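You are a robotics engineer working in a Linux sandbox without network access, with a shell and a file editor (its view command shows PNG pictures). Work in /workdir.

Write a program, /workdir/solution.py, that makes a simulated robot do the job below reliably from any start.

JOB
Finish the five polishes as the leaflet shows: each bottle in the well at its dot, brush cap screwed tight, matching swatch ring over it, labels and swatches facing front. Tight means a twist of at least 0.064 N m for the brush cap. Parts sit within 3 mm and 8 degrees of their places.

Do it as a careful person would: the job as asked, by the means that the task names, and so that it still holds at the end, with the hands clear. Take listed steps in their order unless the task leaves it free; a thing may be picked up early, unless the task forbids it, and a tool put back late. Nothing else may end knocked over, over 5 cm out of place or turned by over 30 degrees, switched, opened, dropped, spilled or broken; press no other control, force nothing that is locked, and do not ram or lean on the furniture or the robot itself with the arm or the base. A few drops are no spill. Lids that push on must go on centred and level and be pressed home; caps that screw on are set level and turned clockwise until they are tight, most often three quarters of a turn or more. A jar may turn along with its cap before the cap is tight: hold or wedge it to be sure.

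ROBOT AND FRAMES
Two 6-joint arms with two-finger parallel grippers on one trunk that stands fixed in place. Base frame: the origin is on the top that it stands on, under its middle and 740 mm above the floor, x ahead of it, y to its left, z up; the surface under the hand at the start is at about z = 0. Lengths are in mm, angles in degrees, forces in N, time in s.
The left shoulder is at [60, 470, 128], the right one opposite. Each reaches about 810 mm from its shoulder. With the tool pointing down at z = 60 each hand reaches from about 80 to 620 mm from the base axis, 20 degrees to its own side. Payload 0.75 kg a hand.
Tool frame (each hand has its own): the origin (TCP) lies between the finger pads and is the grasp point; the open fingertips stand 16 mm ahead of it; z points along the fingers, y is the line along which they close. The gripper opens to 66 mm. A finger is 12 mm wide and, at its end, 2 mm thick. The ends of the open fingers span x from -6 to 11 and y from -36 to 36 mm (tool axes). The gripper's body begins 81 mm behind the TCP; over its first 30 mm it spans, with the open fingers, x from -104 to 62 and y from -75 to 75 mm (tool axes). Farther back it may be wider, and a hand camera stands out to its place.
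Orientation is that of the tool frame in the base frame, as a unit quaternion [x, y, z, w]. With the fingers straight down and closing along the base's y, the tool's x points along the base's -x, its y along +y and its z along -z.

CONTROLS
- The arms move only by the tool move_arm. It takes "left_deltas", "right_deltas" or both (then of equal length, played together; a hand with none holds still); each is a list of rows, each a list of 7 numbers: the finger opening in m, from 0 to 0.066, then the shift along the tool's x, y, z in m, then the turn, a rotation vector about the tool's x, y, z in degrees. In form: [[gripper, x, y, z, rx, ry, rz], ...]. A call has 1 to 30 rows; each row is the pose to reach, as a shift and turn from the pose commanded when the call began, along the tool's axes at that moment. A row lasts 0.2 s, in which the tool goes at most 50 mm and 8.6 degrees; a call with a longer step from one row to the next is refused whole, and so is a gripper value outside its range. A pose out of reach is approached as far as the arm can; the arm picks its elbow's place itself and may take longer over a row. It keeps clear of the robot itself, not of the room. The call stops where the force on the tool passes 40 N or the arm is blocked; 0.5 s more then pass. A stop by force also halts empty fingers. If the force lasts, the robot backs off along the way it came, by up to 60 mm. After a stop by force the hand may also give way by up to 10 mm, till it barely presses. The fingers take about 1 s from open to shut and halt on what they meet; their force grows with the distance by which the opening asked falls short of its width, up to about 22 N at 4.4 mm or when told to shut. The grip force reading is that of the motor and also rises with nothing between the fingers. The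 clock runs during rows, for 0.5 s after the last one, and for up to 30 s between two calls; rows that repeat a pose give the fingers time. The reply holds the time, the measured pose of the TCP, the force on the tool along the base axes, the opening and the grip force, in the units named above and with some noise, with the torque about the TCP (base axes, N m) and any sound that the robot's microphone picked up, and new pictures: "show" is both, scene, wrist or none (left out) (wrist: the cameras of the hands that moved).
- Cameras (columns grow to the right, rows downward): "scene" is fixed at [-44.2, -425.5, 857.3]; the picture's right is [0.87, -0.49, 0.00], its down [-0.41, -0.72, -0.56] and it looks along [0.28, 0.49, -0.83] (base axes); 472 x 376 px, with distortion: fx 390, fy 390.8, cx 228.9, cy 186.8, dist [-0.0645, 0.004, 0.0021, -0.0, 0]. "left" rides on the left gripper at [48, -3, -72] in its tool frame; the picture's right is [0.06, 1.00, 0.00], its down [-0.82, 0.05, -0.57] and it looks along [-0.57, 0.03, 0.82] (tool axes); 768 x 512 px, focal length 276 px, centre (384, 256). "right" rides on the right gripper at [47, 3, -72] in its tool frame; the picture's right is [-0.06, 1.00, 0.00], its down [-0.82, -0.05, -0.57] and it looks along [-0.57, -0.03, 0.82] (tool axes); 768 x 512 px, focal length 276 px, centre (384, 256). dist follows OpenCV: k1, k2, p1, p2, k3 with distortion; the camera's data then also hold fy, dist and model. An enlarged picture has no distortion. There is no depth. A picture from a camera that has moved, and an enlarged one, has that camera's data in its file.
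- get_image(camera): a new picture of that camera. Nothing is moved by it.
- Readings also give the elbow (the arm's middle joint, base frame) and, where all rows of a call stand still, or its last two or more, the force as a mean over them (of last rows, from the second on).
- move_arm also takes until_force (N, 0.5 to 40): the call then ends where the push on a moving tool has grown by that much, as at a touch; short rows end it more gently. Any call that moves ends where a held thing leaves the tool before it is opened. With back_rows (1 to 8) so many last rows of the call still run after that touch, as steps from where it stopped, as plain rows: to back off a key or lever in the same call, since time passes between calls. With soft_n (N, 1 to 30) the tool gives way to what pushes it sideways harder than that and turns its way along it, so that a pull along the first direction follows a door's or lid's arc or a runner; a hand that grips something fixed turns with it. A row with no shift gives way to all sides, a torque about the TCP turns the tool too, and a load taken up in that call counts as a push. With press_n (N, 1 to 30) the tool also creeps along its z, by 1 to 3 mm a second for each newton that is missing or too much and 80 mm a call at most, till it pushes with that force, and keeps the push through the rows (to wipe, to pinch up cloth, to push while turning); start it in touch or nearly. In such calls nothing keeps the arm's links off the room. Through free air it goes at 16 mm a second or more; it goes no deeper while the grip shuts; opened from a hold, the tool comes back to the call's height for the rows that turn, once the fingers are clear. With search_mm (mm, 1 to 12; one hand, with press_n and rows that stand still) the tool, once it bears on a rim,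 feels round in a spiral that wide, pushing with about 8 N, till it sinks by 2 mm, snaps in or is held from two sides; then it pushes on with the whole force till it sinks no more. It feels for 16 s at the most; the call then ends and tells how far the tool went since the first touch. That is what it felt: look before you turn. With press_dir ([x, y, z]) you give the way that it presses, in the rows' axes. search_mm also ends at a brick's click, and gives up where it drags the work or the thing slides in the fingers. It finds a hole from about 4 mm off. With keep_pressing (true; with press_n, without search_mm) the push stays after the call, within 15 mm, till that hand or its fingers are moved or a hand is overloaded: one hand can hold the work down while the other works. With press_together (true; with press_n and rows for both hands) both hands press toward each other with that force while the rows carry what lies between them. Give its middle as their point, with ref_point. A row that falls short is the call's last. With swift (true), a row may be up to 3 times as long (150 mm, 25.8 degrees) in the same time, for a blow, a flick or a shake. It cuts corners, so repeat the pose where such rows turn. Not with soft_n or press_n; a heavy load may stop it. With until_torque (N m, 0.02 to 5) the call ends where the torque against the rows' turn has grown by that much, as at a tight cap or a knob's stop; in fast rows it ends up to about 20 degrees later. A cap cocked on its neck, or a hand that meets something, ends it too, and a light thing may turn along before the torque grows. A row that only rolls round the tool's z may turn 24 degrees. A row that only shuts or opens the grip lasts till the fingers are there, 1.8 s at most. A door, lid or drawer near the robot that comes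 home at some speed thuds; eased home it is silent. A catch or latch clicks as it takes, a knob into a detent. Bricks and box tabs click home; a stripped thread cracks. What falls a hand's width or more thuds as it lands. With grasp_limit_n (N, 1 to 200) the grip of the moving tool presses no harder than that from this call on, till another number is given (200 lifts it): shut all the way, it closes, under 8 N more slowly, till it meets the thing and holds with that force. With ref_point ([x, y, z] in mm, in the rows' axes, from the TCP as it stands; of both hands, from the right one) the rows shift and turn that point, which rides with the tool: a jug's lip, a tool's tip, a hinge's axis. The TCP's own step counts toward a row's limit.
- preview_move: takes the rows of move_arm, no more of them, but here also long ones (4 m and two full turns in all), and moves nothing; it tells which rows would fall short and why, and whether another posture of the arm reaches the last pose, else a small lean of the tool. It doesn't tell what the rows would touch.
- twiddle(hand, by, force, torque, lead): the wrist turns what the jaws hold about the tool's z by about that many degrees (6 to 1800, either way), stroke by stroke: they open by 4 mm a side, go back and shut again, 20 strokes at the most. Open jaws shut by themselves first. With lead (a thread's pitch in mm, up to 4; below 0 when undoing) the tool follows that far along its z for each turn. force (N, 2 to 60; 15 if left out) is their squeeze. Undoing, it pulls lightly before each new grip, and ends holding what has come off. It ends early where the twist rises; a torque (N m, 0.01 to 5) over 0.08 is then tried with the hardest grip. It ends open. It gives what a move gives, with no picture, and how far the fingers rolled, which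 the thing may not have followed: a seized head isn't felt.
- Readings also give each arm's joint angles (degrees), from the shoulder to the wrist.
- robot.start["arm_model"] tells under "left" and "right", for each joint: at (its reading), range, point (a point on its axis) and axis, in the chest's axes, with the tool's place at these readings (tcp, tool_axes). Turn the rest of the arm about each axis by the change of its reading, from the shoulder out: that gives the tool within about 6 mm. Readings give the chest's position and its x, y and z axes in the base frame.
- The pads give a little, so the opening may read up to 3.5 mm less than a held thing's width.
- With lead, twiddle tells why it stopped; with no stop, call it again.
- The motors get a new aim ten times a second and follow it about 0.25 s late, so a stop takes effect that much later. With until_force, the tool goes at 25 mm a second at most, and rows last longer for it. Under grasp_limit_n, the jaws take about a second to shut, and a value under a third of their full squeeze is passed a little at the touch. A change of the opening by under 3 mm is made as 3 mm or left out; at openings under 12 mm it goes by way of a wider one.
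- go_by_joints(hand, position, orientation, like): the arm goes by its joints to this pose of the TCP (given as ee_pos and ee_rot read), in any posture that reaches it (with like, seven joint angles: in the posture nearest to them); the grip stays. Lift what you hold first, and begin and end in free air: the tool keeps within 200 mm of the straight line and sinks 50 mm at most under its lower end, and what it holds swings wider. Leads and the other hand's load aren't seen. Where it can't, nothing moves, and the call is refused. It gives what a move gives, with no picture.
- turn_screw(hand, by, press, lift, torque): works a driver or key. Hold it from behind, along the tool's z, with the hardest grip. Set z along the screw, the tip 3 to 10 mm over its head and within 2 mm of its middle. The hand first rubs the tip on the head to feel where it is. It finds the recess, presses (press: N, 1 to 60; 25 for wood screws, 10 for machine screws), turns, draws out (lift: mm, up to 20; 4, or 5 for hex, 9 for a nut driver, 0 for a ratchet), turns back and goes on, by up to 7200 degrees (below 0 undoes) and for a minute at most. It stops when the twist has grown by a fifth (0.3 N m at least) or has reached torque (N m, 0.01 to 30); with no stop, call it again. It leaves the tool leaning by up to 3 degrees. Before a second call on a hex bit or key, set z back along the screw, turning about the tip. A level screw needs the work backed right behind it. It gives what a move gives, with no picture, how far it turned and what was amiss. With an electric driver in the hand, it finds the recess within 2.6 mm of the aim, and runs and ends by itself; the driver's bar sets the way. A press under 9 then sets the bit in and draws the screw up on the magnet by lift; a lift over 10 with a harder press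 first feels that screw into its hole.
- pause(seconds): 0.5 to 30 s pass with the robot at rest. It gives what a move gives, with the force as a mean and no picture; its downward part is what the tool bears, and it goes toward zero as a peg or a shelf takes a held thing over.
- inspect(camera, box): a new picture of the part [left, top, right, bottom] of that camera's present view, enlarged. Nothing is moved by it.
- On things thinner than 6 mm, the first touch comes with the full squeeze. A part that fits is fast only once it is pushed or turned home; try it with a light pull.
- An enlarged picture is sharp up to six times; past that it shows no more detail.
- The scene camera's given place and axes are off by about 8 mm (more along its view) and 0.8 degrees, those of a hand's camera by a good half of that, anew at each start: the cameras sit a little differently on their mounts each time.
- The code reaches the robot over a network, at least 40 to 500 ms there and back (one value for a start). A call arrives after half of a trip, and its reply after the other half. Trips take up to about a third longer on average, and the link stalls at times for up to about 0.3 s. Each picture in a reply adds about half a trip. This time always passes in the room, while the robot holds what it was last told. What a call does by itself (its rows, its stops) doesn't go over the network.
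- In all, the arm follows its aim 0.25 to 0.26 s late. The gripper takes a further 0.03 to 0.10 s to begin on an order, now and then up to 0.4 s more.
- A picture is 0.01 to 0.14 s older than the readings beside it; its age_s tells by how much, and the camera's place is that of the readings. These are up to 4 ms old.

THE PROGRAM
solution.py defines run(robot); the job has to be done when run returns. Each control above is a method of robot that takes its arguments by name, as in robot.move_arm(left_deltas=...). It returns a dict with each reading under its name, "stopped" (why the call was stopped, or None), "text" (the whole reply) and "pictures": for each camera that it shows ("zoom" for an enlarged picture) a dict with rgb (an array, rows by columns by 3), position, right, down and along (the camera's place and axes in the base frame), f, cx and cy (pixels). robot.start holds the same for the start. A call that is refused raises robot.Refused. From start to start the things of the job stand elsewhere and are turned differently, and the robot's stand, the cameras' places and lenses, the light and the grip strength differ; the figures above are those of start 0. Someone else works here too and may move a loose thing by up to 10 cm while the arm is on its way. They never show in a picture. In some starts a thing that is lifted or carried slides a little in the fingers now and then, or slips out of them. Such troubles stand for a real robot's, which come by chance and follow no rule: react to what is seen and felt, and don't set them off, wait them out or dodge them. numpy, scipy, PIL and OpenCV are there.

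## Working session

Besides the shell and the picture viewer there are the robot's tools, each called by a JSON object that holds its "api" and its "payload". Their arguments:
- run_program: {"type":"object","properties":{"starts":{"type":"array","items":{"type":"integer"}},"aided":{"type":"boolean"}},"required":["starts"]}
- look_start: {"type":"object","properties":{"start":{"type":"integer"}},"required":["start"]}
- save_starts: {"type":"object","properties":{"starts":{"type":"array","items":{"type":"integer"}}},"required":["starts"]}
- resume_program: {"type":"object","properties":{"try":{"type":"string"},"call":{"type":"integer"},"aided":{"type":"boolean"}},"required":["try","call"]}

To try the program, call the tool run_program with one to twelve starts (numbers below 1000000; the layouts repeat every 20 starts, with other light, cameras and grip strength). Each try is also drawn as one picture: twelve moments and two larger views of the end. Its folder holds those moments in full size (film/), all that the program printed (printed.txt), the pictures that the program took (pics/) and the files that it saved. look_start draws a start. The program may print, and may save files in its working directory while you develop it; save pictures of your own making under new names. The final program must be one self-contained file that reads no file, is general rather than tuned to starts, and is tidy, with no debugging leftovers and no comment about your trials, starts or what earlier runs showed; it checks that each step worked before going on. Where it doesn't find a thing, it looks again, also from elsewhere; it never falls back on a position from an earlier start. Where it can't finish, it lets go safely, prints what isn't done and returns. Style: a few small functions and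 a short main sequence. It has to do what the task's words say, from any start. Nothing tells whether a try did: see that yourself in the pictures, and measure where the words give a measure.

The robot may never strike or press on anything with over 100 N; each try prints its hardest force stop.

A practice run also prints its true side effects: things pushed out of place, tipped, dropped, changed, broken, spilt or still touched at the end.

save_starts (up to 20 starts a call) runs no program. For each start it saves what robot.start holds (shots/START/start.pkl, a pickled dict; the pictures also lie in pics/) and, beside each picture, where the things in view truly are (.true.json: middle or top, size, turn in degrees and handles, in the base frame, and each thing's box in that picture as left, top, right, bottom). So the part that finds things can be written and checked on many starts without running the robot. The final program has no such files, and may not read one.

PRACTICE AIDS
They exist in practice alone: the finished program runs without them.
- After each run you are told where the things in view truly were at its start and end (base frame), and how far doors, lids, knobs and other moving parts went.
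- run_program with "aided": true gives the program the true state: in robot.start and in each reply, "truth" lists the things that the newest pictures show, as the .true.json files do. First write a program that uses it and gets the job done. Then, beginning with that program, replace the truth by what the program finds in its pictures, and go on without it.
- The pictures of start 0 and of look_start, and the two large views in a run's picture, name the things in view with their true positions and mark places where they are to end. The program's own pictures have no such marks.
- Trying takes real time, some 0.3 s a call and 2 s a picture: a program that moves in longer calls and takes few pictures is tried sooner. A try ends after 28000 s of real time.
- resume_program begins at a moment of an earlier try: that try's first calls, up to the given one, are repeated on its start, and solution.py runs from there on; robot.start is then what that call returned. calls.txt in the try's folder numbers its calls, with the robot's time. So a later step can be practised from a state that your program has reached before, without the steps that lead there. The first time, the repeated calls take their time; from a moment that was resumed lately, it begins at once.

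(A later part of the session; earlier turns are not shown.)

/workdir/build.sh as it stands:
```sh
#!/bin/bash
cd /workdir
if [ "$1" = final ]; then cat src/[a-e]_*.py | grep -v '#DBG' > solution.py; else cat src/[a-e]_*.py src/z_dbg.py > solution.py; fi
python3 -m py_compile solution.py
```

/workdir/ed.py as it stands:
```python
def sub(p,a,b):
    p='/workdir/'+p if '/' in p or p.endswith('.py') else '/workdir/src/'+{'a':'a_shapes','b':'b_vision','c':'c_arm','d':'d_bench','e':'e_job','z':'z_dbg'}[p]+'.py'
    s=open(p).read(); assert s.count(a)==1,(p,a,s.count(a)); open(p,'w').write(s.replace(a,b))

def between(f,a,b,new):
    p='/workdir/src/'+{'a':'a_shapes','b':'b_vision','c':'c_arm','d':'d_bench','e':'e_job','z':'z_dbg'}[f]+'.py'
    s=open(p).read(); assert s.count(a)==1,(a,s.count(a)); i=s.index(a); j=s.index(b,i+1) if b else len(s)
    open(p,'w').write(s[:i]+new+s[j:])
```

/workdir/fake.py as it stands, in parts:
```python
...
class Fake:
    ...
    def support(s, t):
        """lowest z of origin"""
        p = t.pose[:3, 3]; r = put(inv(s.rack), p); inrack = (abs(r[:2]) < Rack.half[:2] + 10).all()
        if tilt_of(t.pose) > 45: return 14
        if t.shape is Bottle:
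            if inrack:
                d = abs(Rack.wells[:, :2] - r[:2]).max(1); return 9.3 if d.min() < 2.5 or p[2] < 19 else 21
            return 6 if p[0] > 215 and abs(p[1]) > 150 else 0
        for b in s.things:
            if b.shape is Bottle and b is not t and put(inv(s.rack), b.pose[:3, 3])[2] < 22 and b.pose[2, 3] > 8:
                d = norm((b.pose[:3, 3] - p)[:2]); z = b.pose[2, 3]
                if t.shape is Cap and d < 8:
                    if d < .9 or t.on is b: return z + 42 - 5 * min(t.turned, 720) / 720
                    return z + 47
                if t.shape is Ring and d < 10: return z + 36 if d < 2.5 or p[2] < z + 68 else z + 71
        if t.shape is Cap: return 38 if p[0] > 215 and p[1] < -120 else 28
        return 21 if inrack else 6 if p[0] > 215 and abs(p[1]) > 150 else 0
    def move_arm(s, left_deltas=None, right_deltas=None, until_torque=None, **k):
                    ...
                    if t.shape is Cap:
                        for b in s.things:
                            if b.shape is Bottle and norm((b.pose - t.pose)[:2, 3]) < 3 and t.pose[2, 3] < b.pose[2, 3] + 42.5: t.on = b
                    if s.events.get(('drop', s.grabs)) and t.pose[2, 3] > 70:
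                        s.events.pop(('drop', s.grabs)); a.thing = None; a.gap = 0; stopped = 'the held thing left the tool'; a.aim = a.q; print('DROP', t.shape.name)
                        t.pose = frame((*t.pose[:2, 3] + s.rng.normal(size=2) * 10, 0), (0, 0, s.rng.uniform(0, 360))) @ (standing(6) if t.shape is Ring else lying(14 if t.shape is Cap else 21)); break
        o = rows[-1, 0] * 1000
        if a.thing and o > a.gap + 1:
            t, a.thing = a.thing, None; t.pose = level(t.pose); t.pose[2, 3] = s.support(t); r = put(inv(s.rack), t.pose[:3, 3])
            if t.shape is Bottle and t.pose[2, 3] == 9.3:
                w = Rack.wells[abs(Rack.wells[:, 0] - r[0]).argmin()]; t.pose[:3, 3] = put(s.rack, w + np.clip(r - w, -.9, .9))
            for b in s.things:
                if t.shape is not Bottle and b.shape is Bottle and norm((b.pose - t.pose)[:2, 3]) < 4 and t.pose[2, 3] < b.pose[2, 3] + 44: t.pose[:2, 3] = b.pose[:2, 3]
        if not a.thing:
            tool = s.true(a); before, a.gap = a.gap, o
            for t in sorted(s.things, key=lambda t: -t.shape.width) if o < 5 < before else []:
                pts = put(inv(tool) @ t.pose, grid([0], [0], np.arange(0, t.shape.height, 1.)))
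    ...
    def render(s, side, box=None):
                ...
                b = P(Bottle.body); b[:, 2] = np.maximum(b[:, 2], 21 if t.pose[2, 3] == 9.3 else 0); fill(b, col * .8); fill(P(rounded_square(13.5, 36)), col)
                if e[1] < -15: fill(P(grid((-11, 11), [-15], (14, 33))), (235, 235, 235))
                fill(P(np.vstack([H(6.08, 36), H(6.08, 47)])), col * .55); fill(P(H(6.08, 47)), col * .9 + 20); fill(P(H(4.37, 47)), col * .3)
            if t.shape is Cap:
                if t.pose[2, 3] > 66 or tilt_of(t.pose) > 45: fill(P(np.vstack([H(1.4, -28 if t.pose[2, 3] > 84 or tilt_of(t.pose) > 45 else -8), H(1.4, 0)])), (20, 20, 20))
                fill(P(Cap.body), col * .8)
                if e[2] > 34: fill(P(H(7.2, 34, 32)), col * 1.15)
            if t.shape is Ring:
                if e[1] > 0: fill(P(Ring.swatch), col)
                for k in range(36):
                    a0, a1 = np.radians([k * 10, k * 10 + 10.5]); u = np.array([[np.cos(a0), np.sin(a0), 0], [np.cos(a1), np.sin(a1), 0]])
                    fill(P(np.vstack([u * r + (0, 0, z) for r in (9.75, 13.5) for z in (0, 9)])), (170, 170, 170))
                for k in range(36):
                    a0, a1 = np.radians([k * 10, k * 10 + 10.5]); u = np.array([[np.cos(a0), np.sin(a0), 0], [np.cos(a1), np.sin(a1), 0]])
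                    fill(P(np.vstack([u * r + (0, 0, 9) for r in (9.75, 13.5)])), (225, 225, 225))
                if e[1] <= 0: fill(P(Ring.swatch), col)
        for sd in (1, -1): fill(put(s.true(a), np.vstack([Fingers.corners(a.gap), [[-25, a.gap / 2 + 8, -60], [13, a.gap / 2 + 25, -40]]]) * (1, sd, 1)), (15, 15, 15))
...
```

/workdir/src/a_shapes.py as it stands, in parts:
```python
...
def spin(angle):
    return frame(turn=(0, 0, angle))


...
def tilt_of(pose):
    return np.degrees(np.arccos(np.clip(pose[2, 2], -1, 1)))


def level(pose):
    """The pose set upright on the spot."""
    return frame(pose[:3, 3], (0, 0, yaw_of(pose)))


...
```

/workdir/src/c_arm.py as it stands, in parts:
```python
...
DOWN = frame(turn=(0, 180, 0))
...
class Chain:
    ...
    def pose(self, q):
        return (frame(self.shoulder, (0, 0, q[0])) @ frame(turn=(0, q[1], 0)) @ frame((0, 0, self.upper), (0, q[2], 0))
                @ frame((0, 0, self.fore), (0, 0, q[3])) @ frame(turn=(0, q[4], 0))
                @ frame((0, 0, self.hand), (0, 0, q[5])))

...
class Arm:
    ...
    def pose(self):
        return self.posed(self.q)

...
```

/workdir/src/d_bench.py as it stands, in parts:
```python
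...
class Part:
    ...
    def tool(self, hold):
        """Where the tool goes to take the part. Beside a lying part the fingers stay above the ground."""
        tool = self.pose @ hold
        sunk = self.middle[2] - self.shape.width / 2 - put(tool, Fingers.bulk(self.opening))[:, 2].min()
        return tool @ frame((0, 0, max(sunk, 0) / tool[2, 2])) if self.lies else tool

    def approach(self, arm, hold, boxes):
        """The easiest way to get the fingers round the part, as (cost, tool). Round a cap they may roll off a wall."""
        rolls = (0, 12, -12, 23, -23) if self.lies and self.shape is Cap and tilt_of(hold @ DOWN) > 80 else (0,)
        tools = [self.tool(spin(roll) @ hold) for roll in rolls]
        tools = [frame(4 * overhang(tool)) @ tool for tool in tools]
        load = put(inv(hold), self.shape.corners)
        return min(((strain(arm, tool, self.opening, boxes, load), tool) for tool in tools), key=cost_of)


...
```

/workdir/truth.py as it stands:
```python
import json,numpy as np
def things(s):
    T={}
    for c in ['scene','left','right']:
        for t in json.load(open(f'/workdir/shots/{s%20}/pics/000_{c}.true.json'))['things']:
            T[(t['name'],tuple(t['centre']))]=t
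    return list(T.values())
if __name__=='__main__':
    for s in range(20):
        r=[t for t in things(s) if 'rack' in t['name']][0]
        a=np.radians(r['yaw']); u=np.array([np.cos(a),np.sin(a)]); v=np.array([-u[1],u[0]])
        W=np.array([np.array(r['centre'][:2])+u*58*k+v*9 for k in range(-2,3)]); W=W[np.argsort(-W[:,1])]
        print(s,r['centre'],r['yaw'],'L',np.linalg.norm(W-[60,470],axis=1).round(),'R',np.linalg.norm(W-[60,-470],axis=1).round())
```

```bash
cd /workdir && sed -i 's/Ring\.swatch/Ring.body/g' fake.py && python3 - <<'E'
from ed import sub
sub('fake.py',"t.pose = level(t.pose); t.pose[2, 3] = s.support(t)","t.pose = level(t.pose) if tilt_of(t.pose) < 45 else t.pose; t.pose[2, 3] = s.support(t)")
sub('fake.py',"if tilt_of(t.pose) > 45: return 14","if tilt_of(t.pose) > 45: return t.shape.width / 2 + (6 if p[0] > 215 and abs(p[1]) > 110 else 0) - (t.shape is Cap)")
E
tail -4 fake.py; (timeout 560 python3 fake.py 3 > /tmp/f3.txt 2>&1 &); timeout 560 python3 fake.py 5 drop:2 > /tmp/f5.txt 2>&1; cat /tmp/f3.txt /tmp/f5.txt | cut -c1-200; grep -E "TROUBLE|PLAN|END|stray|scoop|swept|FINI" fake/3/log.txt | cut -c1-170
```

```text
    for t in r.things:
        w = s = min((offset(r.rack @ frame(w), t.pose) for w in Rack.wells), key=lambda o: abs(o[0]))
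        ok = abs(w[:2]).max() < 3 and abs(w[2] - {Bottle: 0, Cap: 37, Ring: 36}[t.shape]) < .5 and (t.shape is Cap or abs(w[5]) < 8)
        if not ok: print('BAD', t.colour, t.shape.name, w)
things 15
DROP bottle
5 sim 1020 wall 84 calls 532
  47 c26 v11 PLAN pink bottle 1 33.58 left lean 10.00 [-27.31  -8.8  139.44  12.13  39.42 -57.41]
  59 c33 v12 END 5.29 [312.29 -65.92   9.3 ] 0.00 [-63.89  60.17  39.41  -1.2   66.91  15.17]
  73 c41 v14 PLAN purple bottle 1 2.78 left lean 0.00 [-15.52   9.19 120.92   1.7   45.56 -18.82]
  87 c48 v15 END 2.49 [301.48  -9.76  10.05] 0.00 [-62.9   54.17  50.02   1.52  71.94 -74.53]
 125 c66 v21 PLAN teal bottle 1 2.74 left lean 0.00 [-31.48   0.51 130.78   1.44  44.82 148.76]
 142 c74 v22 END 3.08 [290.34  47.23   9.99] 0.00 [-61.69  42.45  70.93   1.56  62.74 106.6 ]
 182 c92 v28 PLAN yellow bottle 1 2.47 left lean 0.00 [-42.24   9.46 121.11   1.38  45.58 127.09]
 199 c100 v29 END 2.70 [278.57 104.4    9.07] 0.00 [-59.39  32.95  86.92   1.6   56.22 108.86]
 211 c108 v31 PLAN red bottle 1 2.46 left lean 0.00 [-28.55  13.95 115.09   1.76  46.77 134.28]
 224 c115 v32 END 3.04 [267.13 161.6    8.66] 0.00 [-56.4   24.22 100.48   1.64  51.36 111.83]
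 250 c131 v37 PLAN gold cap 24 14.99 right lean 35.00 [ 65.38  27.86  95.78 -39.07  63.21 114.55]
 262 c138 v38 END 7.96 [266.81 161.83  55.15] 0.00 [ 75.33  57.05  41.57 -15.12  46.05  25.35]
 297 c166 v46 PLAN gold cap 24 10.72 right lean 25.00 [ 57.45  19.27 104.55 -29.94  55.87 103.35]
 311 c173 v47 END 5.70 [277.72 104.87  55.17] 0.00 [ 73.67  52.86  45.9  -15.59  57.86  37.27]
 339 c195 v53 PLAN gold cap 24 5.98 right lean 15.00 [ 38.07   3.27 121.96 -13.64  40.66  46.15]
 353 c202 v54 END 3.02 [288.63  47.9   55.19] 0.00 [ 69.89  49.06  50.57 -11.36  66.93  46.24]
 373 c216 v58 PLAN gold cap 24 6.56 right lean 15.00 [ 23.55  -2.71 128.01   2.26  36.81  -8.46]
 386 c223 v59 END 4.22 [299.54  -9.06  55.21] 0.00 [ 61.84  36.69  71.83   2.49  53.72 -10.95]
 406 c237 v63 PLAN gold cap 40 58.90 right lean 115.00 [ 22.3   18.2  115.74  34.55  39.88 -96.56]
 415 c242 v64 scoop 22.99 [ 0.54 -0.16  0.84 -0.02 -0.11  0.17] [0. 0. 0.]
 417 c244 v65 swept [ 0.18  0.02  0.08 -0.04  0.    0.03] [0. 0. 0.]
 419 c246 v66 TROUBLE the fingers have missed the gold cap
 424 c249 v66 PLAN gold cap 40 54.06 right lean 90.00 [ 35.64  22.03 106.36  -1.66  49.24 122.55]
 438 c255 v67 scoop -23.00 [-0.28  0.13  0.94  0.04 -0.02  0.03] [0. 0. 0.]
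 440 c257 v68 swept [-0.38 -0.03  0.12  0.03 -0.03  0.02] [0. 0. 0.]
 442 c259 v69 TROUBLE the fingers have missed the gold cap
 448 c262 v69 PLAN gold cap 40 59.97 right lean 90.00 [ 35.41  21.95 106.52  -1.25  48.96 122.37]
 455 c267 v70 scoop -23.00 [-0.26  0.03  1.13  0.04  0.04  0.05] [0. 0. 0.]
 458 c269 v71 swept [ 0.    0.05  0.05 -0.05 -0.07 -0.1 ] [0. 0. 0.]
 459 c271 v72 TROUBLE the fingers have missed the gold cap
```

```bash
cd /workdir && pkill -f fake.py; python3 - <<'E'
from ed import sub
sub('d','''        rolls = (0, 12, -12, 23, -23) if self.lies and self.shape is Cap and tilt_of(hold @ DOWN) > 80 else (0,)
        tools = [self.tool(spin(roll) @ hold) for roll in rolls]
''','''        may_roll = self.lies and self.shape is Cap and tilt_of(self.pose @ hold @ DOWN) < 15
        tools = [self.tool(spin(roll) @ hold) for roll in ((0, 12, -12, 23, -23) if may_roll else [0])]
''')
E
./build.sh; grep -E "TROUBLE|PLAN|END|stray|FINI" fake/5/log.txt | cut -c1-150 | head -14; grep -c PECK fake/5/log.txt
```

```text
  49 c29 v13 PLAN pink bottle 1 11.96 left lean 20.00 [ 10.03  -3.02 135.62 -24.95  49.77 106.14]
  63 c36 v14 END 7.77 [319.94 -75.94   9.3 ] 0.00 [-62.84  54.36  50.03  -6.71  56.05  21.41]
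  98 c53 v20 PLAN purple bottle 1 2.91 left lean 0.00 [-26.36   0.79 129.52   1.45  48.54  66.35]
 112 c60 v21 END 2.97 [313.88 -18.85   9.79] 0.00 [-63.26  56.93  43.2    1.62  78.82  17.62]
 113 c61 v21 TROUBLE the held thing left the tool
 121 c67 v23 stray purple bottle 0.92 (array([264., 371.,  18.]), 91)
 121 c67 v23 PLAN purple bottle 40 40.55 left lean 52.00 [-46.48  28.42 108.47  20.    77.41  19.  ]
 135 c74 v24 END 13.98 [130.  -0.   0.] 0.00 [-64.22  56.8   60.78 -43.29  90.3  124.41]
 179 c93 v30 PLAN purple bottle 1 2.47 left lean 0.00 [-82.18  41.34  73.21   1.47  64.69   5.16]
 197 c101 v31 END 2.38 [313.88 -18.85   9.79] 0.00 [-63.26  56.93  43.18   1.62  78.83  17.62]
 210 c109 v33 PLAN teal bottle 1 3.20 left lean 0.00 [-12.45  10.96 118.1    1.    49.98 -12.36]
 223 c116 v34 END 3.12 [306.23  38.6    9.82] 0.00 [-60.53  44.51  65.65   1.65  68.75 -69.71]
 237 c124 v36 PLAN yellow bottle 1 2.50 left lean 0.00 [-38.47   7.46 122.32   1.42  49.15 133.19]
 255 c132 v37 END 2.03 [299.18  96.27   9.61] 0.00 [-58.26  34.6   82.51   1.69  61.77 112.49]
14
```

{"api": "run_program", "payload": {"starts": [301,302,303,304,307,123,136,139]}}

```text
start 301: the program ran to its end; ended at 1468 s after 915 calls; force stops 0; side effects: none; picture: runs/024_start301/film.png
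truly, at the start (base frame, mm): house color rack middle [311.0, 48.0, 11.0], turned -93.0 degrees; house polish bottle middle [266.0, 421.0, 30.0], turned -87.0 degrees; house polish bottle middle [260.0, 353.0, 30.0], turned -101.0 degrees; house polish bottle middle [251.0, 267.0, 30.0], turned -139.0 degrees; house polish bottle middle [335.0, 384.0, 30.0], turned -98.0 degrees; house polish bottle middle [349.0, 311.0, 30.0], turned -162.0 degrees; swatch ring middle [243.0, -164.0, 19.0], turned -90.0 degrees; swatch ring middle [243.0, -210.0, 19.0], turned -90.0 degrees; swatch ring middle [243.0, -256.0, 19.0], turned -90.0 degrees; swatch ring middle [243.0, -302.0, 19.0], turned -90.0 degrees; swatch ring middle [244.0, -362.0, 19.0], turned 77.0 degrees; brush cap middle [312.0, -165.0, 41.0], turned -90.0 degrees; brush cap middle [312.0, -211.0, 41.0], turned -90.0 degrees; brush cap middle [312.0, -257.0, 41.0], turned -90.0 degrees; brush cap middle [285.0, -310.0, 15.0], turned 86.0 degrees; brush cap middle [312.0, -349.0, 41.0], turned -90.0 degrees
truly, at the end (base frame, mm): house color rack middle [311.0, 48.0, 11.0], turned -93.0 degrees; house polish bottle middle [318.0, 47.0, 33.0], turned -95.0 degrees; house polish bottle middle [313.0, -69.0, 33.0], turned -93.0 degrees; house polish bottle middle [323.0, 163.0, 33.0], turned -96.0 degrees; house polish bottle middle [321.0, 105.0, 33.0], turned -96.0 degrees; house polish bottle middle [316.0, -11.0, 33.0], turned -93.0 degrees; swatch ring middle [315.0, -11.0, 58.0], turned -96.0 degrees; swatch ring middle [322.0, 162.0, 58.0], turned -95.0 degrees; swatch ring middle [244.0, -252.0, 19.0], turned -91.0 degrees; swatch ring middle [317.0, 46.0, 58.0], turned -96.0 degrees; swatch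 ring middle [319.0, 105.0, 58.0], turned -95.0 degrees; brush cap middle [316.0, -11.0, 48.0], turned -91.0 degrees; brush cap middle [323.0, 163.0, 48.0], turned -49.0 degrees; brush cap middle [321.0, 105.0, 48.0], turned -113.0 degrees; brush cap middle [282.0, -306.0, 15.0], turned 172.0 degrees; brush cap middle [318.0, 47.0, 48.0], turned 28.0 degrees
The pink polish is not done: neither hand can take the gold cap

start 302: the program ran to its end; ended at 2387 s after 1433 calls; force stops 0; side effects: none; picture: runs/024_start302/film.png
truly, at the start (base frame, mm): house color rack middle [340.0, -64.0, 11.0], turned -92.0 degrees; house polish bottle middle [312.0, 347.0, 30.0], turned -84.0 degrees; house polish bottle middle [328.0, 281.0, 30.0], turned 111.0 degrees; house polish bottle middle [322.0, 201.0, 30.0], turned -53.0 degrees; house polish bottle middle [383.0, 314.0, 30.0], turned -95.0 degrees; house polish bottle middle [382.0, 243.0, 30.0], turned -81.0 degrees; swatch ring middle [311.0, -268.0, 19.0], turned -90.0 degrees; swatch ring middle [311.0, -314.0, 19.0], turned -90.0 degrees; swatch ring middle [311.0, -360.0, 19.0], turned -90.0 degrees; swatch ring middle [311.0, -406.0, 19.0], turned -90.0 degrees; swatch ring middle [311.0, -452.0, 19.0], turned -90.0 degrees; brush cap middle [380.0, -268.0, 41.0], turned -90.0 degrees; brush cap middle [380.0, -314.0, 41.0], turned -90.0 degrees; brush cap middle [380.0, -360.0, 41.0], turned -90.0 degrees; brush cap middle [411.0, -391.0, 15.0], turned -99.0 degrees; brush cap middle [380.0, -452.0, 41.0], turned -90.0 degrees
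truly, at the end (base frame, mm): house color rack middle [340.0, -64.0, 11.0], turned -91.0 degrees; house polish bottle middle [347.0, -64.0, 33.0], turned -91.0 degrees; house polish bottle middle [344.0, -180.0, 33.0], turned -91.0 degrees; house polish bottle middle [350.0, 52.0, 33.0], turned -91.0 degrees; house polish bottle middle [349.0, -6.0, 33.0], turned -91.0 degrees; house polish bottle middle [160.0, -62.0, 15.0], turned -91.0 degrees; swatch ring middle [311.0, -267.0, 19.0], turned -90.0 degrees; swatch ring middle [349.0, 53.0, 58.0], turned -92.0 degrees; swatch ring middle [310.0, -359.0, 19.0], turned -90.0 degrees; swatch ring middle [345.0, -63.0, 58.0], turned -93.0 degrees; swatch ring middle [348.0, -5.0, 58.0], turned -92.0 degrees; brush cap middle [350.0, 52.0, 48.0], turned -103.0 degrees; brush cap middle [349.0, -6.0, 48.0], turned -1.0 degrees; brush cap middle [347.0, -64.0, 48.0], turned -63.0 degrees; brush cap middle [408.0, -390.0, 15.0], turned 173.0 degrees; brush cap middle [144.0, -62.0, 15.0], turned -91.0 degrees
The right hand is not clear yet: the gold cap does not go in
The right hand is not clear yet: the gold cap does not go in
The right hand is not clear yet: the gold cap does not go in
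The right hand is not clear yet: the gold cap does not go in
The right hand is not clear yet: the gold cap does not go in
The right hand is not clear yet: stopped in row 1 (right hand): the held thing left the tool; the commanded pose is now the measured one
The purple polish is not done: the rack is not as it was
The pink polish is not done: neither hand can take the gold cap

start 303: the program ran to its end; ended at 1737 s after 1055 calls; force stops 1, the hardest at 46 N; side effects: none; picture: runs/024_start303/film.png
truly, at the start (base frame, mm): house color rack middle [284.0, 47.0, 11.0], turned -79.0 degrees; house polish bottle middle [248.0, 398.0, 30.0], turned 22.0 degrees; house polish bottle middle [267.0, 284.0, 30.0], turned -80.0 degrees; house polish bottle middle [324.0, 395.0, 30.0], turned -88.0 degrees; house polish bottle middle [332.0, 324.0, 30.0], turned -74.0 degrees; swatch ring middle [257.0, -166.0, 19.0], turned -93.0 degrees; swatch ring middle [255.0, -212.0, 19.0], turned -93.0 degrees; swatch ring middle [253.0, -258.0, 19.0], turned -93.0 degrees; swatch ring middle [251.0, -304.0, 19.0], turned -93.0 degrees; swatch ring middle [243.0, -364.0, 19.0], turned 176.0 degrees; brush cap middle [326.0, -169.0, 41.0], turned -93.0 degrees; brush cap middle [324.0, -215.0, 41.0], turned -93.0 degrees; brush cap middle [348.0, -277.0, 15.0], turned 93.0 degrees; brush cap middle [320.0, -307.0, 41.0], turned -93.0 degrees; brush cap middle [318.0, -353.0, 41.0], turned -93.0 degrees; brush board middle [287.0, -260.0, 19.0], turned -93.0 degrees
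truly, at the end (base frame, mm): house color rack middle [284.0, 47.0, 11.0], turned -79.0 degrees; house polish bottle middle [291.0, 48.0, 33.0], turned -79.0 degrees; house polish bottle middle [313.0, -66.0, 33.0], turned -79.0 degrees; house polish bottle middle [268.0, 163.0, 33.0], turned -80.0 degrees; house polish bottle middle [279.0, 105.0, 33.0], turned -81.0 degrees; house polish bottle middle [301.0, -8.0, 33.0], turned -79.0 degrees; swatch ring middle [299.0, -9.0, 58.0], turned -63.0 degrees; swatch ring middle [265.0, 163.0, 58.0], turned -80.0 degrees; swatch ring middle [253.0, -258.0, 19.0], turned -93.0 degrees; swatch ring middle [289.0, 47.0, 58.0], turned -82.0 degrees; swatch ring middle [276.0, 105.0, 58.0], turned -81.0 degrees; brush cap middle [268.0, 163.0, 48.0], turned -80.0 degrees; brush cap middle [279.0, 105.0, 48.0], turned -97.0 degrees; brush cap middle [347.0, -277.0, 15.0], turned 178.0 degrees; brush cap middle [291.0, 48.0, 48.0], turned -54.0 degrees; brush cap middle [301.0, -8.0, 48.0], turned -64.0 degrees
The pink polish is not done: neither hand can take the gold cap

start 304: the program ran to its end; ended at 2971 s after 1842 calls; force stops 0; side effects: none; picture: runs/024_start304/film.png
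truly, at the start (base frame, mm): house color rack middle [226.0, 19.0, 11.0], turned 87.0 degrees; house polish bottle middle [219.0, 402.0, 30.0], turned -91.0 degrees; house polish bottle middle [212.0, 316.0, 30.0], turned -74.0 degrees; house polish bottle middle [203.0, 267.0, 30.0], turned -94.0 degrees; house polish bottle middle [285.0, 361.0, 30.0], turned -102.0 degrees; house polish bottle middle [276.0, 257.0, 30.0], turned 17.0 degrees; swatch ring middle [218.0, -215.0, 19.0], turned -92.0 degrees; swatch ring middle [217.0, -261.0, 19.0], turned -92.0 degrees; swatch ring middle [215.0, -307.0, 19.0], turned -92.0 degrees; swatch ring middle [213.0, -353.0, 19.0], turned -92.0 degrees; swatch ring middle [212.0, -399.0, 19.0], turned -92.0 degrees; brush cap middle [287.0, -217.0, 41.0], turned -92.0 degrees; brush cap middle [286.0, -263.0, 41.0], turned -92.0 degrees; brush cap middle [284.0, -309.0, 41.0], turned -92.0 degrees; brush cap middle [256.0, -358.0, 15.0], turned -100.0 degrees; brush cap middle [281.0, -401.0, 41.0], turned -92.0 degrees
truly, at the end (base frame, mm): house color rack middle [226.0, 19.0, 11.0], turned 87.0 degrees; house polish bottle middle [249.0, 49.0, 36.0], turned -106.0 degrees; house polish bottle middle [226.0, 135.0, 33.0], turned 87.0 degrees; house polish bottle middle [214.0, -96.0, 33.0], turned 87.0 degrees; house polish bottle middle [103.0, 123.0, 15.0], turned -137.0 degrees; house polish bottle middle [222.0, 78.0, 33.0], turned 87.0 degrees; swatch ring middle [136.0, -153.0, 13.0], turned 90.0 degrees; swatch ring middle [216.0, -96.0, 58.0], turned 90.0 degrees; swatch ring middle [142.0, 1.0, 13.0], turned 1.0 degrees; swatch ring middle [134.0, -57.0, 13.0], turned 75.0 degrees; swatch ring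 middle [213.0, -399.0, 19.0], turned -92.0 degrees; brush cap middle [226.0, 135.0, 48.0], turned -36.0 degrees; brush cap middle [222.0, 78.0, 48.0], turned 112.0 degrees; brush cap middle [249.0, 65.0, 36.0], turned 2.0 degrees; brush cap middle [214.0, -96.0, 48.0], turned 13.0 degrees; brush cap middle [119.0, 138.0, 15.0], turned -47.0 degrees
The left hand is not clear yet: the gold cap does not go in
The yellow polish is not done: the rack is not as it was
The teal polish is not done: the rack is not as it was
The purple polish is not done: the purple ring does not go in
The pink polish is not done: the rack is not as it was

start 307: the program ran to its end; ended at 3647 s after 1839 calls; force stops 2, the hardest at 42 N; side effects: none; picture: runs/024_start307/film.png
truly, at the start (base frame, mm): house color rack middle [400.0, 6.0, 11.0], turned 85.0 degrees; house polish bottle middle [308.0, 376.0, 30.0], turned 169.0 degrees; house polish bottle middle [314.0, 307.0, 30.0], turned -108.0 degrees; house polish bottle middle [305.0, 240.0, 30.0], turned -97.0 degrees; house polish bottle middle [392.0, 329.0, 30.0], turned -105.0 degrees; house polish bottle middle [379.0, 259.0, 30.0], turned -91.0 degrees; swatch ring middle [296.0, -219.0, 19.0], turned -86.0 degrees; swatch ring middle [299.0, -265.0, 19.0], turned -86.0 degrees; swatch ring middle [303.0, -310.0, 19.0], turned -86.0 degrees; swatch ring middle [306.0, -356.0, 19.0], turned -86.0 degrees; swatch ring middle [309.0, -402.0, 19.0], turned -86.0 degrees; brush cap middle [365.0, -214.0, 41.0], turned -86.0 degrees; brush cap middle [368.0, -260.0, 41.0], turned -86.0 degrees; brush cap middle [371.0, -306.0, 41.0], turned -86.0 degrees; brush cap middle [344.0, -357.0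, 15.0], turned 85.0 degrees; brush cap middle [378.0, -397.0, 41.0], turned -86.0 degrees
truly, at the end (base frame, mm): house color rack middle [400.0, 6.0, 11.0], turned 85.0 degrees; house polish bottle middle [311.0, -413.0, 21.0], turned -31.0 degrees; house polish bottle middle [170.0, -94.0, 15.0], turned 117.0 degrees; house polish bottle middle [134.0, 17.0, 24.0], turned 174.0 degrees; house polish bottle middle [389.0, -52.0, 33.0], turned 85.0 degrees; house polish bottle middle [119.0, -89.0, 15.0], turned 119.0 degrees; swatch ring middle [296.0, -218.0, 19.0], turned -86.0 degrees; swatch ring middle [299.0, -264.0, 19.0], turned -86.0 degrees; swatch ring middle [303.0, -310.0, 19.0], turned -86.0 degrees; swatch ring middle [306.0, -356.0, 19.0], turned -86.0 degrees; swatch ring middle [263.0, -543.0, 13.0], turned -1.0 degrees; brush cap middle [190.0, -84.0, 15.0], turned -63.0 degrees; brush cap middle [138.0, -79.0, 15.0], turned -61.0 degrees; brush cap middle [301.0, -430.0, 21.0], turned -31.0 degrees; brush cap middle [347.0, -348.0, 15.0], turned -170.0 degrees; brush cap middle [159.0, 18.0, 9.0], turned -9.0 degrees
The right hand is not clear yet: stopped in row 3 (right hand): the force on the tool passed its limit at 42 N (the readings are from after the stop); the commanded pose is now the measured one
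The right hand is not clear yet: stopped in row 6 (right hand): the force on the tool passed its limit at 40 N (the readings are from after the stop); the commanded pose is now the measured one
The right hand is not clear yet: the gold cap does not go in
The left hand is not clear yet: the gold cap does not go in
The red polish is not done: the red bottle is no longer where it was
The yellow polish is not done: neither hand can take the gold cap
The teal polish is not done: the rack is not as it was
The purple polish is not done: the gold cap is no longer where it was
The pink polish is not done: the gold cap is no longer where it was

start 123: the program ran to its end; ended at 1398 s after 877 calls; force stops 0; side effects: none; picture: runs/024_start123/film.png
truly, at the start (base frame, mm): house color rack middle [284.0, 47.0, 11.0], turned -79.0 degrees; house polish bottle middle [248.0, 398.0, 30.0], turned 22.0 degrees; house polish bottle middle [256.0, 351.0, 30.0], turned -91.0 degrees; house polish bottle middle [267.0, 284.0, 30.0], turned -80.0 degrees; house polish bottle middle [324.0, 395.0, 30.0], turned -88.0 degrees; house polish bottle middle [332.0, 324.0, 30.0], turned -74.0 degrees; swatch ring middle [257.0, -166.0, 19.0], turned -93.0 degrees; swatch ring middle [255.0, -212.0, 19.0], turned -93.0 degrees; swatch ring middle [253.0, -258.0, 19.0], turned -93.0 degrees; swatch ring middle [251.0, -304.0, 19.0], turned -93.0 degrees; swatch ring middle [243.0, -364.0, 19.0], turned 176.0 degrees; brush cap middle [326.0, -169.0, 41.0], turned -93.0 degrees; brush cap middle [324.0, -215.0, 41.0], turned -93.0 degrees; brush cap middle [348.0, -277.0, 15.0], turned 93.0 degrees; brush cap middle [320.0, -307.0, 41.0], turned -93.0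 degrees; brush cap middle [318.0, -353.0, 41.0], turned -93.0 degrees
truly, at the end (base frame, mm): house color rack middle [284.0, 47.0, 11.0], turned -79.0 degrees; house polish bottle middle [290.0, 49.0, 33.0], turned -80.0 degrees; house polish bottle middle [312.0, -66.0, 33.0], turned -80.0 degrees; house polish bottle middle [268.0, 162.0, 33.0], turned -79.0 degrees; house polish bottle middle [280.0, 105.0, 33.0], turned -79.0 degrees; house polish bottle middle [301.0, -8.0, 33.0], turned -82.0 degrees; swatch ring middle [299.0, -9.0, 58.0], turned -81.0 degrees; swatch ring middle [266.0, 163.0, 58.0], turned -82.0 degrees; swatch ring middle [252.0, -259.0, 19.0], turned -93.0 degrees; swatch ring middle [289.0, 49.0, 58.0], turned -78.0 degrees; swatch ring middle [278.0, 105.0, 58.0], turned -78.0 degrees; brush cap middle [268.0, 162.0, 48.0], turned -113.0 degrees; brush cap middle [280.0, 105.0, 48.0], turned -80.0 degrees; brush cap middle [290.0, 49.0, 48.0], turned -68.0 degrees; brush cap middle [301.0, -8.0, 48.0], turned -68.0 degrees; bottle board middle [292.0, 356.0, 3.0], turned -83.0 degrees
The pink polish is not done: neither hand can take the gold cap

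start 136: the program ran to its end; ended at 1883 s after 1174 calls; force stops 1, the hardest at 47 N; side effects: none; picture: runs/024_start136/film.png
truly, at the start (base frame, mm): house color rack middle [324.0, -60.0, 11.0], turned 90.0 degrees; house polish bottle middle [309.0, 331.0, 30.0], turned -82.0 degrees; house polish bottle middle [309.0, 263.0, 30.0], turned -96.0 degrees; house polish bottle middle [330.0, 206.0, 30.0], turned -173.0 degrees; house polish bottle middle [381.0, 300.0, 30.0], turned -93.0 degrees; house polish bottle middle [398.0, 237.0, 30.0], turned 15.0 degrees; swatch ring middle [292.0, -269.0, 19.0], turned -87.0 degrees; swatch ring middle [295.0, -315.0, 19.0], turned -87.0 degrees; swatch ring middle [298.0, -361.0, 19.0], turned -87.0 degrees; swatch ring middle [301.0, -407.0, 19.0], turned -87.0 degrees; swatch ring middle [295.0, -464.0, 19.0], turned -166.0 degrees; brush cap middle [361.0, -265.0, 41.0], turned -87.0 degrees; brush cap middle [364.0, -311.0, 41.0], turned -87.0 degrees; brush cap middle [367.0, -357.0, 41.0], turned -87.0 degrees; brush cap middle [369.0, -403.0, 41.0], turned -87.0 degrees; brush cap middle [372.0, -449.0, 41.0], turned -87.0 degrees
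truly, at the end (base frame, mm): house color rack middle [324.0, -60.0, 11.0], turned 90.0 degrees; house polish bottle middle [318.0, -59.0, 33.0], turned 90.0 degrees; house polish bottle middle [318.0, 56.0, 33.0], turned 89.0 degrees; house polish bottle middle [318.0, -175.0, 33.0], turned 90.0 degrees; house polish bottle middle [95.0, -1.0, 15.0], turned 89.0 degrees; house polish bottle middle [319.0, -1.0, 33.0], turned 90.0 degrees; swatch ring middle [190.0, -144.0, 13.0], turned 77.0 degrees; swatch ring middle [320.0, -175.0, 58.0], turned 88.0 degrees; swatch ring middle [320.0, 55.0, 58.0], turned 94.0 degrees; swatch ring middle [321.0, -58.0, 58.0], turned 87.0 degrees; swatch ring middle [295.0, -464.0, 19.0], turned -166.0 degrees; brush cap middle [318.0, 56.0, 48.0], turned -56.0 degrees; brush cap middle [319.0, -1.0, 48.0], turned -42.0 degrees; brush cap middle [318.0, -59.0, 48.0], turned -57.0 degrees; brush cap middle [118.0, -1.0, 15.0], turned -98.0 degrees; brush cap middle [318.0, -175.0, 48.0], turned -42.0 degrees
The right hand is not clear yet: the gold cap does not go in
The right hand is not clear yet: stopped in row 4 (right hand): the force on the tool passed its limit at 47 N (the readings are from after the stop); the commanded pose is now the measured one
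The yellow polish is not done: the rack is not as it was
The purple polish is not done: the purple ring does not go in

start 139: the program ran to its end; ended at 2014 s after 1143 calls; force stops 1, the hardest at 42 N; side effects: none; picture: runs/024_start139/film.png
truly, at the start (base frame, mm): house color rack middle [339.0, 63.0, 11.0], turned -104.0 degrees; house polish bottle middle [288.0, 449.0, 30.0], turned -108.0 degrees; house polish bottle middle [278.0, 391.0, 30.0], turned -173.0 degrees; house polish bottle middle [233.0, 324.0, 30.0], turned -111.0 degrees; house polish bottle middle [339.0, 390.0, 30.0], turned -119.0 degrees; house polish bottle middle [309.0, 325.0, 30.0], turned -105.0 degrees; swatch ring middle [282.0, -147.0, 19.0], turned -99.0 degrees; swatch ring middle [274.0, -192.0, 19.0], turned -99.0 degrees; swatch ring middle [267.0, -238.0, 19.0], turned -99.0 degrees; swatch ring middle [260.0, -283.0, 19.0], turned -99.0 degrees; swatch ring middle [253.0, -329.0, 19.0], turned -99.0 degrees; brush cap middle [350.0, -157.0, 41.0], turned -99.0 degrees; brush cap middle [343.0, -203.0, 41.0], turned -99.0 degrees; brush cap middle [335.0, -248.0, 41.0], turned -99.0 degrees; brush cap middle [328.0, -294.0, 41.0], turned -99.0 degrees; brush cap middle [321.0, -339.0, 41.0], turned -99.0 degrees
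truly, at the end (base frame, mm): house color rack middle [339.0, 63.0, 11.0], turned -103.0 degrees; house polish bottle middle [346.0, 61.0, 33.0], turned -107.0 degrees; house polish bottle middle [319.0, -51.0, 33.0], turned -104.0 degrees; house polish bottle middle [289.0, 235.0, 15.0], turned 141.0 degrees; house polish bottle middle [359.0, 117.0, 33.0], turned -105.0 degrees; house polish bottle middle [332.0, 4.0, 33.0], turned -104.0 degrees; swatch ring middle [330.0, 4.0, 58.0], turned -107.0 degrees; swatch ring middle [274.0, -192.0, 19.0], turned -99.0 degrees; swatch ring middle [317.0, -50.0, 58.0], turned -100.0 degrees; swatch ring middle [344.0, 61.0, 58.0], turned -104.0 degrees; swatch ring middle [357.0, 117.0, 58.0], turned -105.0 degrees; brush cap middle [301.0, 225.0, 15.0], turned 51.0 degrees; brush cap middle [359.0, 117.0, 48.0], turned -119.0 degrees; brush cap middle [346.0, 61.0, 48.0], turned -83.0 degrees; brush cap middle [332.0, 4.0, 48.0], turned -83.0 degrees; brush cap middle [319.0, -51.0, 48.0], turned -67.0 degrees
The left hand is not clear yet: stopped in row 8 (left hand): the force on the tool passed its limit at 42 N (the readings are from after the stop); the commanded pose is now the measured one
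The left hand is not clear yet: the gold cap does not go in
The left hand is not clear yet: the gold cap does not go in
The red polish is not done: the rack is not as it was
```

```bash
cd /workdir && cat > tr.sh <<'E'
#!/bin/bash
# first troubles per step
for d in runs/$1_start*; do echo "== ${d##*start}"; grep -E "=====|TROUBLE" $d/log.txt | awk '/=====/{s=$5" "$6; next} {t=$0; sub(/^.*TROUBLE /,"",t); t=substr(t,1,60); k=s": "t; if(!(k in n)){o[++m]=k; f[k]=$1" "$3}; n[k]++} END{for(i=1;i<=m;i++) print "  "f[o[i]], o[i], "x"n[o[i]]}' | head -${2:-7}; done
E
chmod +x tr.sh; ./tr.sh 024
```

```text
== 123
  91 v17 stand_bottle pink: the pink bottle does not go in x3
  316 v43 stand_bottle red: the red bottle does not go in x1
  512 v75 seat_cap purple: the brush has missed the bottle x1
  538 v81 seat_cap purple: the cap has not slipped over the neck x1
  576 v87 seat_cap pink: neither hand can take the gold cap x15
  1095 v103 hang_ring yellow: the yellow ring does not go in x10
  1190 v111 hang_ring teal: the teal ring does not go in x2
== 136
  551 v75 seat_cap yellow: the brush has missed the bottle x1
  562 v78 seat_cap yellow: the rack is not as it was x14
  1147 v145 screw_cap pink: the cap is not screwed down tight x1
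  1202 v150 hang_ring pink: the pink ring is no longer where it was x9
  1325 v166 hang_ring purple: the rack is not as it was x3
  1343 v167 hang_ring purple: the purple ring does not go in x12
  1434 v174 hang_ring teal: the teal ring does not go in x1
== 139
  677 v86 seat_cap pink: the cap has not slipped over the neck x1
  1122 v101 screw_cap red: the cap is not screwed down tight x1
  1140 v106 screw_cap red: the gold cap is no longer where it was x6
  1205 v125 screw_cap red: neither hand can take the gold cap x3
  1332 v152 screw_cap red: the rack is not as it was x5
  1474 v172 hang_ring yellow: the yellow ring is no longer where it was x2
  1710 v191 hang_ring purple: the purple ring does not go in x5
== 301
  91 v17 stand_bottle pink: the pink bottle does not go in x2
  233 v31 stand_bottle red: the red bottle does not go in x6
  457 v63 seat_cap purple: the gold cap is no longer where it was x1
  498 v70 seat_cap pink: neither hand can take the gold cap x15
  1107 v96 hang_ring teal: the teal ring does not go in x5
  1197 v104 hang_ring purple: the purple ring does not go in x8
  1219 v108 hang_ring purple: the ring does not sit right x1
== 302
  134 v23 stand_bottle pink: the pink bottle does not go in x2
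  177 v27 stand_bottle pink: stopped in row 5 (right hand): the held thing left the tool; x1
  439 v49 stand_bottle teal: the teal bottle does not go in x1
  528 v61 stand_bottle red: the rack is not as it was x3
  701 v88 seat_cap red: the cap has not slipped over the neck x1
  868 v113 seat_cap pink: neither hand can take the gold cap x15
  1148 v115 screw_cap purple: the cap is not screwed down tight x2
== 303
  64 v14 stand_bottle pink: stopped in row 3 (left hand): the force on the tool passed i x1
  88 v16 stand_bottle pink: the pink bottle does not go in x1
  487 v73 seat_cap teal: the brush has missed the bottle x2
  604 v90 seat_cap pink: the gold cap is no longer where it was x2
  761 v144 seat_cap pink: there is no cap to be seen x2
  904 v193 seat_cap pink: neither hand can take the gold cap x11
  1402 v211 hang_ring yellow: the yellow ring does not go in x2
== 304
  381 v54 seat_cap teal: the brush has missed the bottle x1
  410 v59 seat_cap teal: the cap has not slipped over the neck x1
  570 v79 seat_cap red: the rack is not as it was x1
  582 v81 seat_cap red: the brush has missed the bottle x3
  893 v108 screw_cap yellow: the cap is not screwed down tight x1
  905 v112 screw_cap yellow: neither hand can take the gold cap x3
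  1005 v129 screw_cap yellow: the gold cap is no longer where it was x1
== 307
  80 v14 stand_bottle red: the red bottle is no longer where it was x15
  767 v117 seat_cap pink: the rack is not as it was x1
  898 v137 seat_cap yellow: neither hand can take the gold cap x15
  1182 v139 screw_cap teal: the cap is not screwed down tight x1
  1222 v144 screw_cap teal: the gold cap is no longer where it was x2
  1278 v160 screw_cap teal: the rack is nowhere to be seen x3
  1470 v212 screw_cap purple: the rack is nowhere to be seen x3
```

```bash
cd /workdir && awk '$1>=55 && $1<=135' runs/024_start301/log.txt | grep -v spot | cut -c1-150 | head -50; echo; awk '$1>=1075 && $1<=1135' runs/024_start301/log.txt | cut -c1-150 | head -40
```

```text
  55 c31 v13 see red bottle 0.73 [-0.28  1.49 -0.42  0.1  -0.04 -0.4 ]
  55 c31 v13 see teal bottle 0.77 [-0.52  1.   -1.34 -0.04  0.06  0.4 ]
  55 c31 v13 see purple bottle 0.00 [ 0.03  1.47  0.11  0.   -0.   -0.2 ]
  55 c31 v13 see pink bottle 0.90 [ 1.6   2.02  0.25 -0.09  0.12 -0.8 ]
  62 c34 v14 see teal bottle 0.79 [ 0.03 -2.38 -0.4   0.14  0.17  3.12]
  62 c34 v14 see purple bottle 0.82 [-0.06  0.24 -0.51  0.2  -0.04  0.82]
  62 c34 v14 see pink bottle 0.88 [-3.03 -1.16  0.37 -0.03 -0.28  0.63]
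  66 c36 v15 see teal bottle 0.95 [-0.93  1.22  0.04 -0.11 -0.1  -1.87]
  66 c36 v15 see purple bottle 0.82 [-0.34  0.46 -0.27  0.01 -0.05  0.08]
  66 c36 v15 see pink bottle 0.92 [ 1.34  1.78 -0.38 -0.2   0.01 -0.18]
  66 c36 v15 PLAN pink bottle 1 11.14 left lean 20.00 [-13.43  -0.06 132.22 -25.36  51.15 104.71]
  70 c38 v16 see pink bottle 0.96 [-0.13  0.6  -2.    0.01 -0.34 -0.12]
  74 c41 v16 settle 2 [-0.27  1.31  2.2 ]
  76 c43 v16 settle 1 [-0.62  0.73  2.41]
  78 c44 v16 gap 29.00 [-0.05  0.1   2.59  0.18 -0.26  0.28]
  80 c45 v16 END 14.40 [306.1  -67.45   9.3 ] 0.00 [-61.65  54.39  50.53 -11.37  59.64  35.36]
  84 c47 v17 in hand pink bottle 0.79 0.80 [ 0.73  0.13 -0.57  0.12  0.51 -0.1 ]
  84 c47 v17 see rack 0.82 [ 0.63  1.47  0.78 -0.18 -0.33  0.02]
  89 c52 v17 settle 4 [-0.76 -0.18  0.14]
  91 c53 v17 lowered -2 [ 0.54 -0.91 11.89] [-1.1, 3.0, 16.7]
  91 c53 v17 TROUBLE the pink bottle does not go in
  94 c55 v17 ===== stand_bottle pink
  94 c55 v17 END 12.14 [307.61 -68.09  10.74] 0.00 [-61.37  54.1   50.79 -11.88  59.36  35.73]
  96 c57 v18 in hand pink bottle 0.77 0.77 [ 0.03  0.08 -0.13  0.01  0.17  0.5 ]
  96 c57 v18 see rack 0.79 [ 0.12  0.11 -0.31 -0.11 -0.09 -0.07]
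  98 c58 v18 settle 0 [-0.14  0.97 -0.98]
 100 c59 v18 lowered -2 [ 0.59 -0.89 11.8 ] [-1.4, 3.1, 17.5]
 100 c59 v18 TROUBLE the pink bottle does not go in
 102 c61 v18 ===== stand_bottle pink
 102 c61 v18 END 13.52 [307.6  -68.2   10.61] 0.00 [-61.28  54.07  50.88 -12.23  59.31  36.54]
 104 c63 v19 in hand pink bottle 0.82 0.82 [-0.02  0.05  0.01  0.05 -0.03  0.18]
 104 c63 v19 see rack 0.81 [-0.16 -0.1  -0.16 -0.13 -0.14 -0.04]
 108 c67 v19 settle 3 [-0.1  -0.72  0.44]
 110 c68 v19 lowered -2 [ 0.95 -0.78  2.31] [3.8, -4.5, 8.7]
 115 c72 v20 see pink bottle 0.92 [-0.45  0.21  0.2   0.29 -0.11 -0.28]
 115 c72 v20 see rack 0.73 [ 0.13  0.19 -0.21 -0.03 -0.04  0.02]
 115 c72 v20 BOTTLE [ 0.27  0.78  0.54  0.86  0.31 -0.27]
 115 c72 v20 ===== stand_bottle purple
 115 c72 v20 PLAN purple bottle 1 3.89 left lean 0.00 [-29.27  17.52 109.67   0.56  53.9  131.46]
 119 c74 v21 see purple bottle 0.92 [-1.58  0.14  2.11  0.08  0.3  -0.98]
 124 c78 v21 settle 3 [-1.26  0.03  1.11]
 128 c83 v21 settle 4 [-0.75 -0.1   1.01]
 130 c84 v21 gap 29.00 [ 0.5  -0.06  1.01  0.02  0.15 -0.1 ]
 131 c85 v21 END 6.86 [310.42 -10.22   9.97] 0.00 [-62.15  56.39  44.47   0.79  80.32  30.08]
 135 c87 v22 in hand purple bottle 0.82 0.85 [ 0.73  0.27 -0.96  0.08 -0.01 -0.43]
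 135 c87 v22 see rack 0.88 [ 0.19 -0.35  0.91  0.21  0.21  0.06]

1075 c616 v93 lowered -1 [-0.06 -0.79  3.44] [0.0, -1.0, 6.8]
1080 c620 v94 see gold cap 0.74 [ 0.68 -0.51  1.08 -0.77 -0.37 -0.07]
1080 c620 v94 see yellow ring 0.80 [-0.1   0.41  1.61 -0.17  0.46  0.66]
1080 c620 v94 RING 24.30 [ 0.34  1.3   1.16 -0.17  0.46  0.75] [ 1.32 -0.32 -0.45]
1080 c620 v94 ===== hang_ring teal
1080 c620 v94 PLAN teal ring 1 31.26 right lean 10.00 [ 49.27   1.25 132.8  -12.29  38.11  53.59]
1085 c623 v95 see teal ring 0.74 [ 0.5   0.49 -4.24 -0.42 -0.05 -2.77]
1090 c627 v95 settle 3 [-0.52  0.1  -0.55]
1092 c628 v95 settle 0 [ 0.12 -0.71 -1.25]
1093 c629 v95 gap 25.90 [-0.04  0.6  -0.96  0.02  0.05 -0.23]
1095 c630 v95 END 26.26 [309.38  48.46  45.12] 0.00 [ 67.51  60.11  34.06 -10.3   80.99  69.25]
1099 c632 v96 in hand teal ring 0.56 0.53 [-0.1  -0.34  0.07 -0.82 -0.09 -0.21]
1099 c632 v96 see gold cap 0.89 [-0.35 -0.6   0.71 -0.56 -0.32 -0.37]
1105 c638 v96 settle 4 [ 0.33 -2.25 -4.07]
1107 c639 v96 lowered 27 [1.83 3.54 8.62] [-1.8, -3.6, 6.4]
1107 c639 v96 TROUBLE the teal ring does not go in
1109 c641 v96 ===== hang_ring teal
1109 c641 v96 END 25.23 [309.38  48.46  45.12] 0.00 [ 67.76  59.66  35.03 -11.08  80.16  69.5 ]
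1110 c643 v97 in hand teal ring 0.59 0.59 [ 0.06 -0.1  -0.07 -1.42 -0.28  0.58]
1110 c643 v97 see gold cap 0.94 [-0.22  0.01  0.16 -0.05 -0.03  1.47]
1117 c649 v97 settle 4 [-1.37 -2.37 -5.32]
1118 c650 v97 lowered 27 [2.08 4.09 8.84] [9.7, 25.0, 5.1]
1118 c650 v97 TROUBLE the teal ring does not go in
1120 c652 v97 ===== hang_ring teal
1120 c652 v97 END 28.11 [309.38  48.46  45.12] 0.00 [ 68.24  58.97  36.5  -12.46  78.93  70.94]
1122 c654 v98 in hand teal ring 0.54 0.55 [ 0.06 -0.27  0.16  0.12 -0.08  0.83]
1122 c654 v98 see gold cap 0.94 [-0.22 -0.03 -0.07 -0.07  0.04 -0.76]
1128 c660 v98 settle 4 [0.04 0.18 1.81]
1129 c661 v98 lowered 27 [1.55 3.83 9.12] [10.4, 25.3, 3.3]
1129 c661 v98 TROUBLE the teal ring does not go in
1131 c663 v98 ===== hang_ring teal
1131 c663 v98 END 30.16 [309.38  48.46  45.12] 0.00 [ 68.19  59.15  36.18 -12.36  79.18  71.66]
1132 c665 v99 in hand teal ring 0.52 0.52 [-0.03  0.29 -0.26  0.78  0.14 -0.46]
1132 c665 v99 see gold cap 0.94 [-0.09  0.31 -0.41 -0.01 -0.11 -1.63]
```

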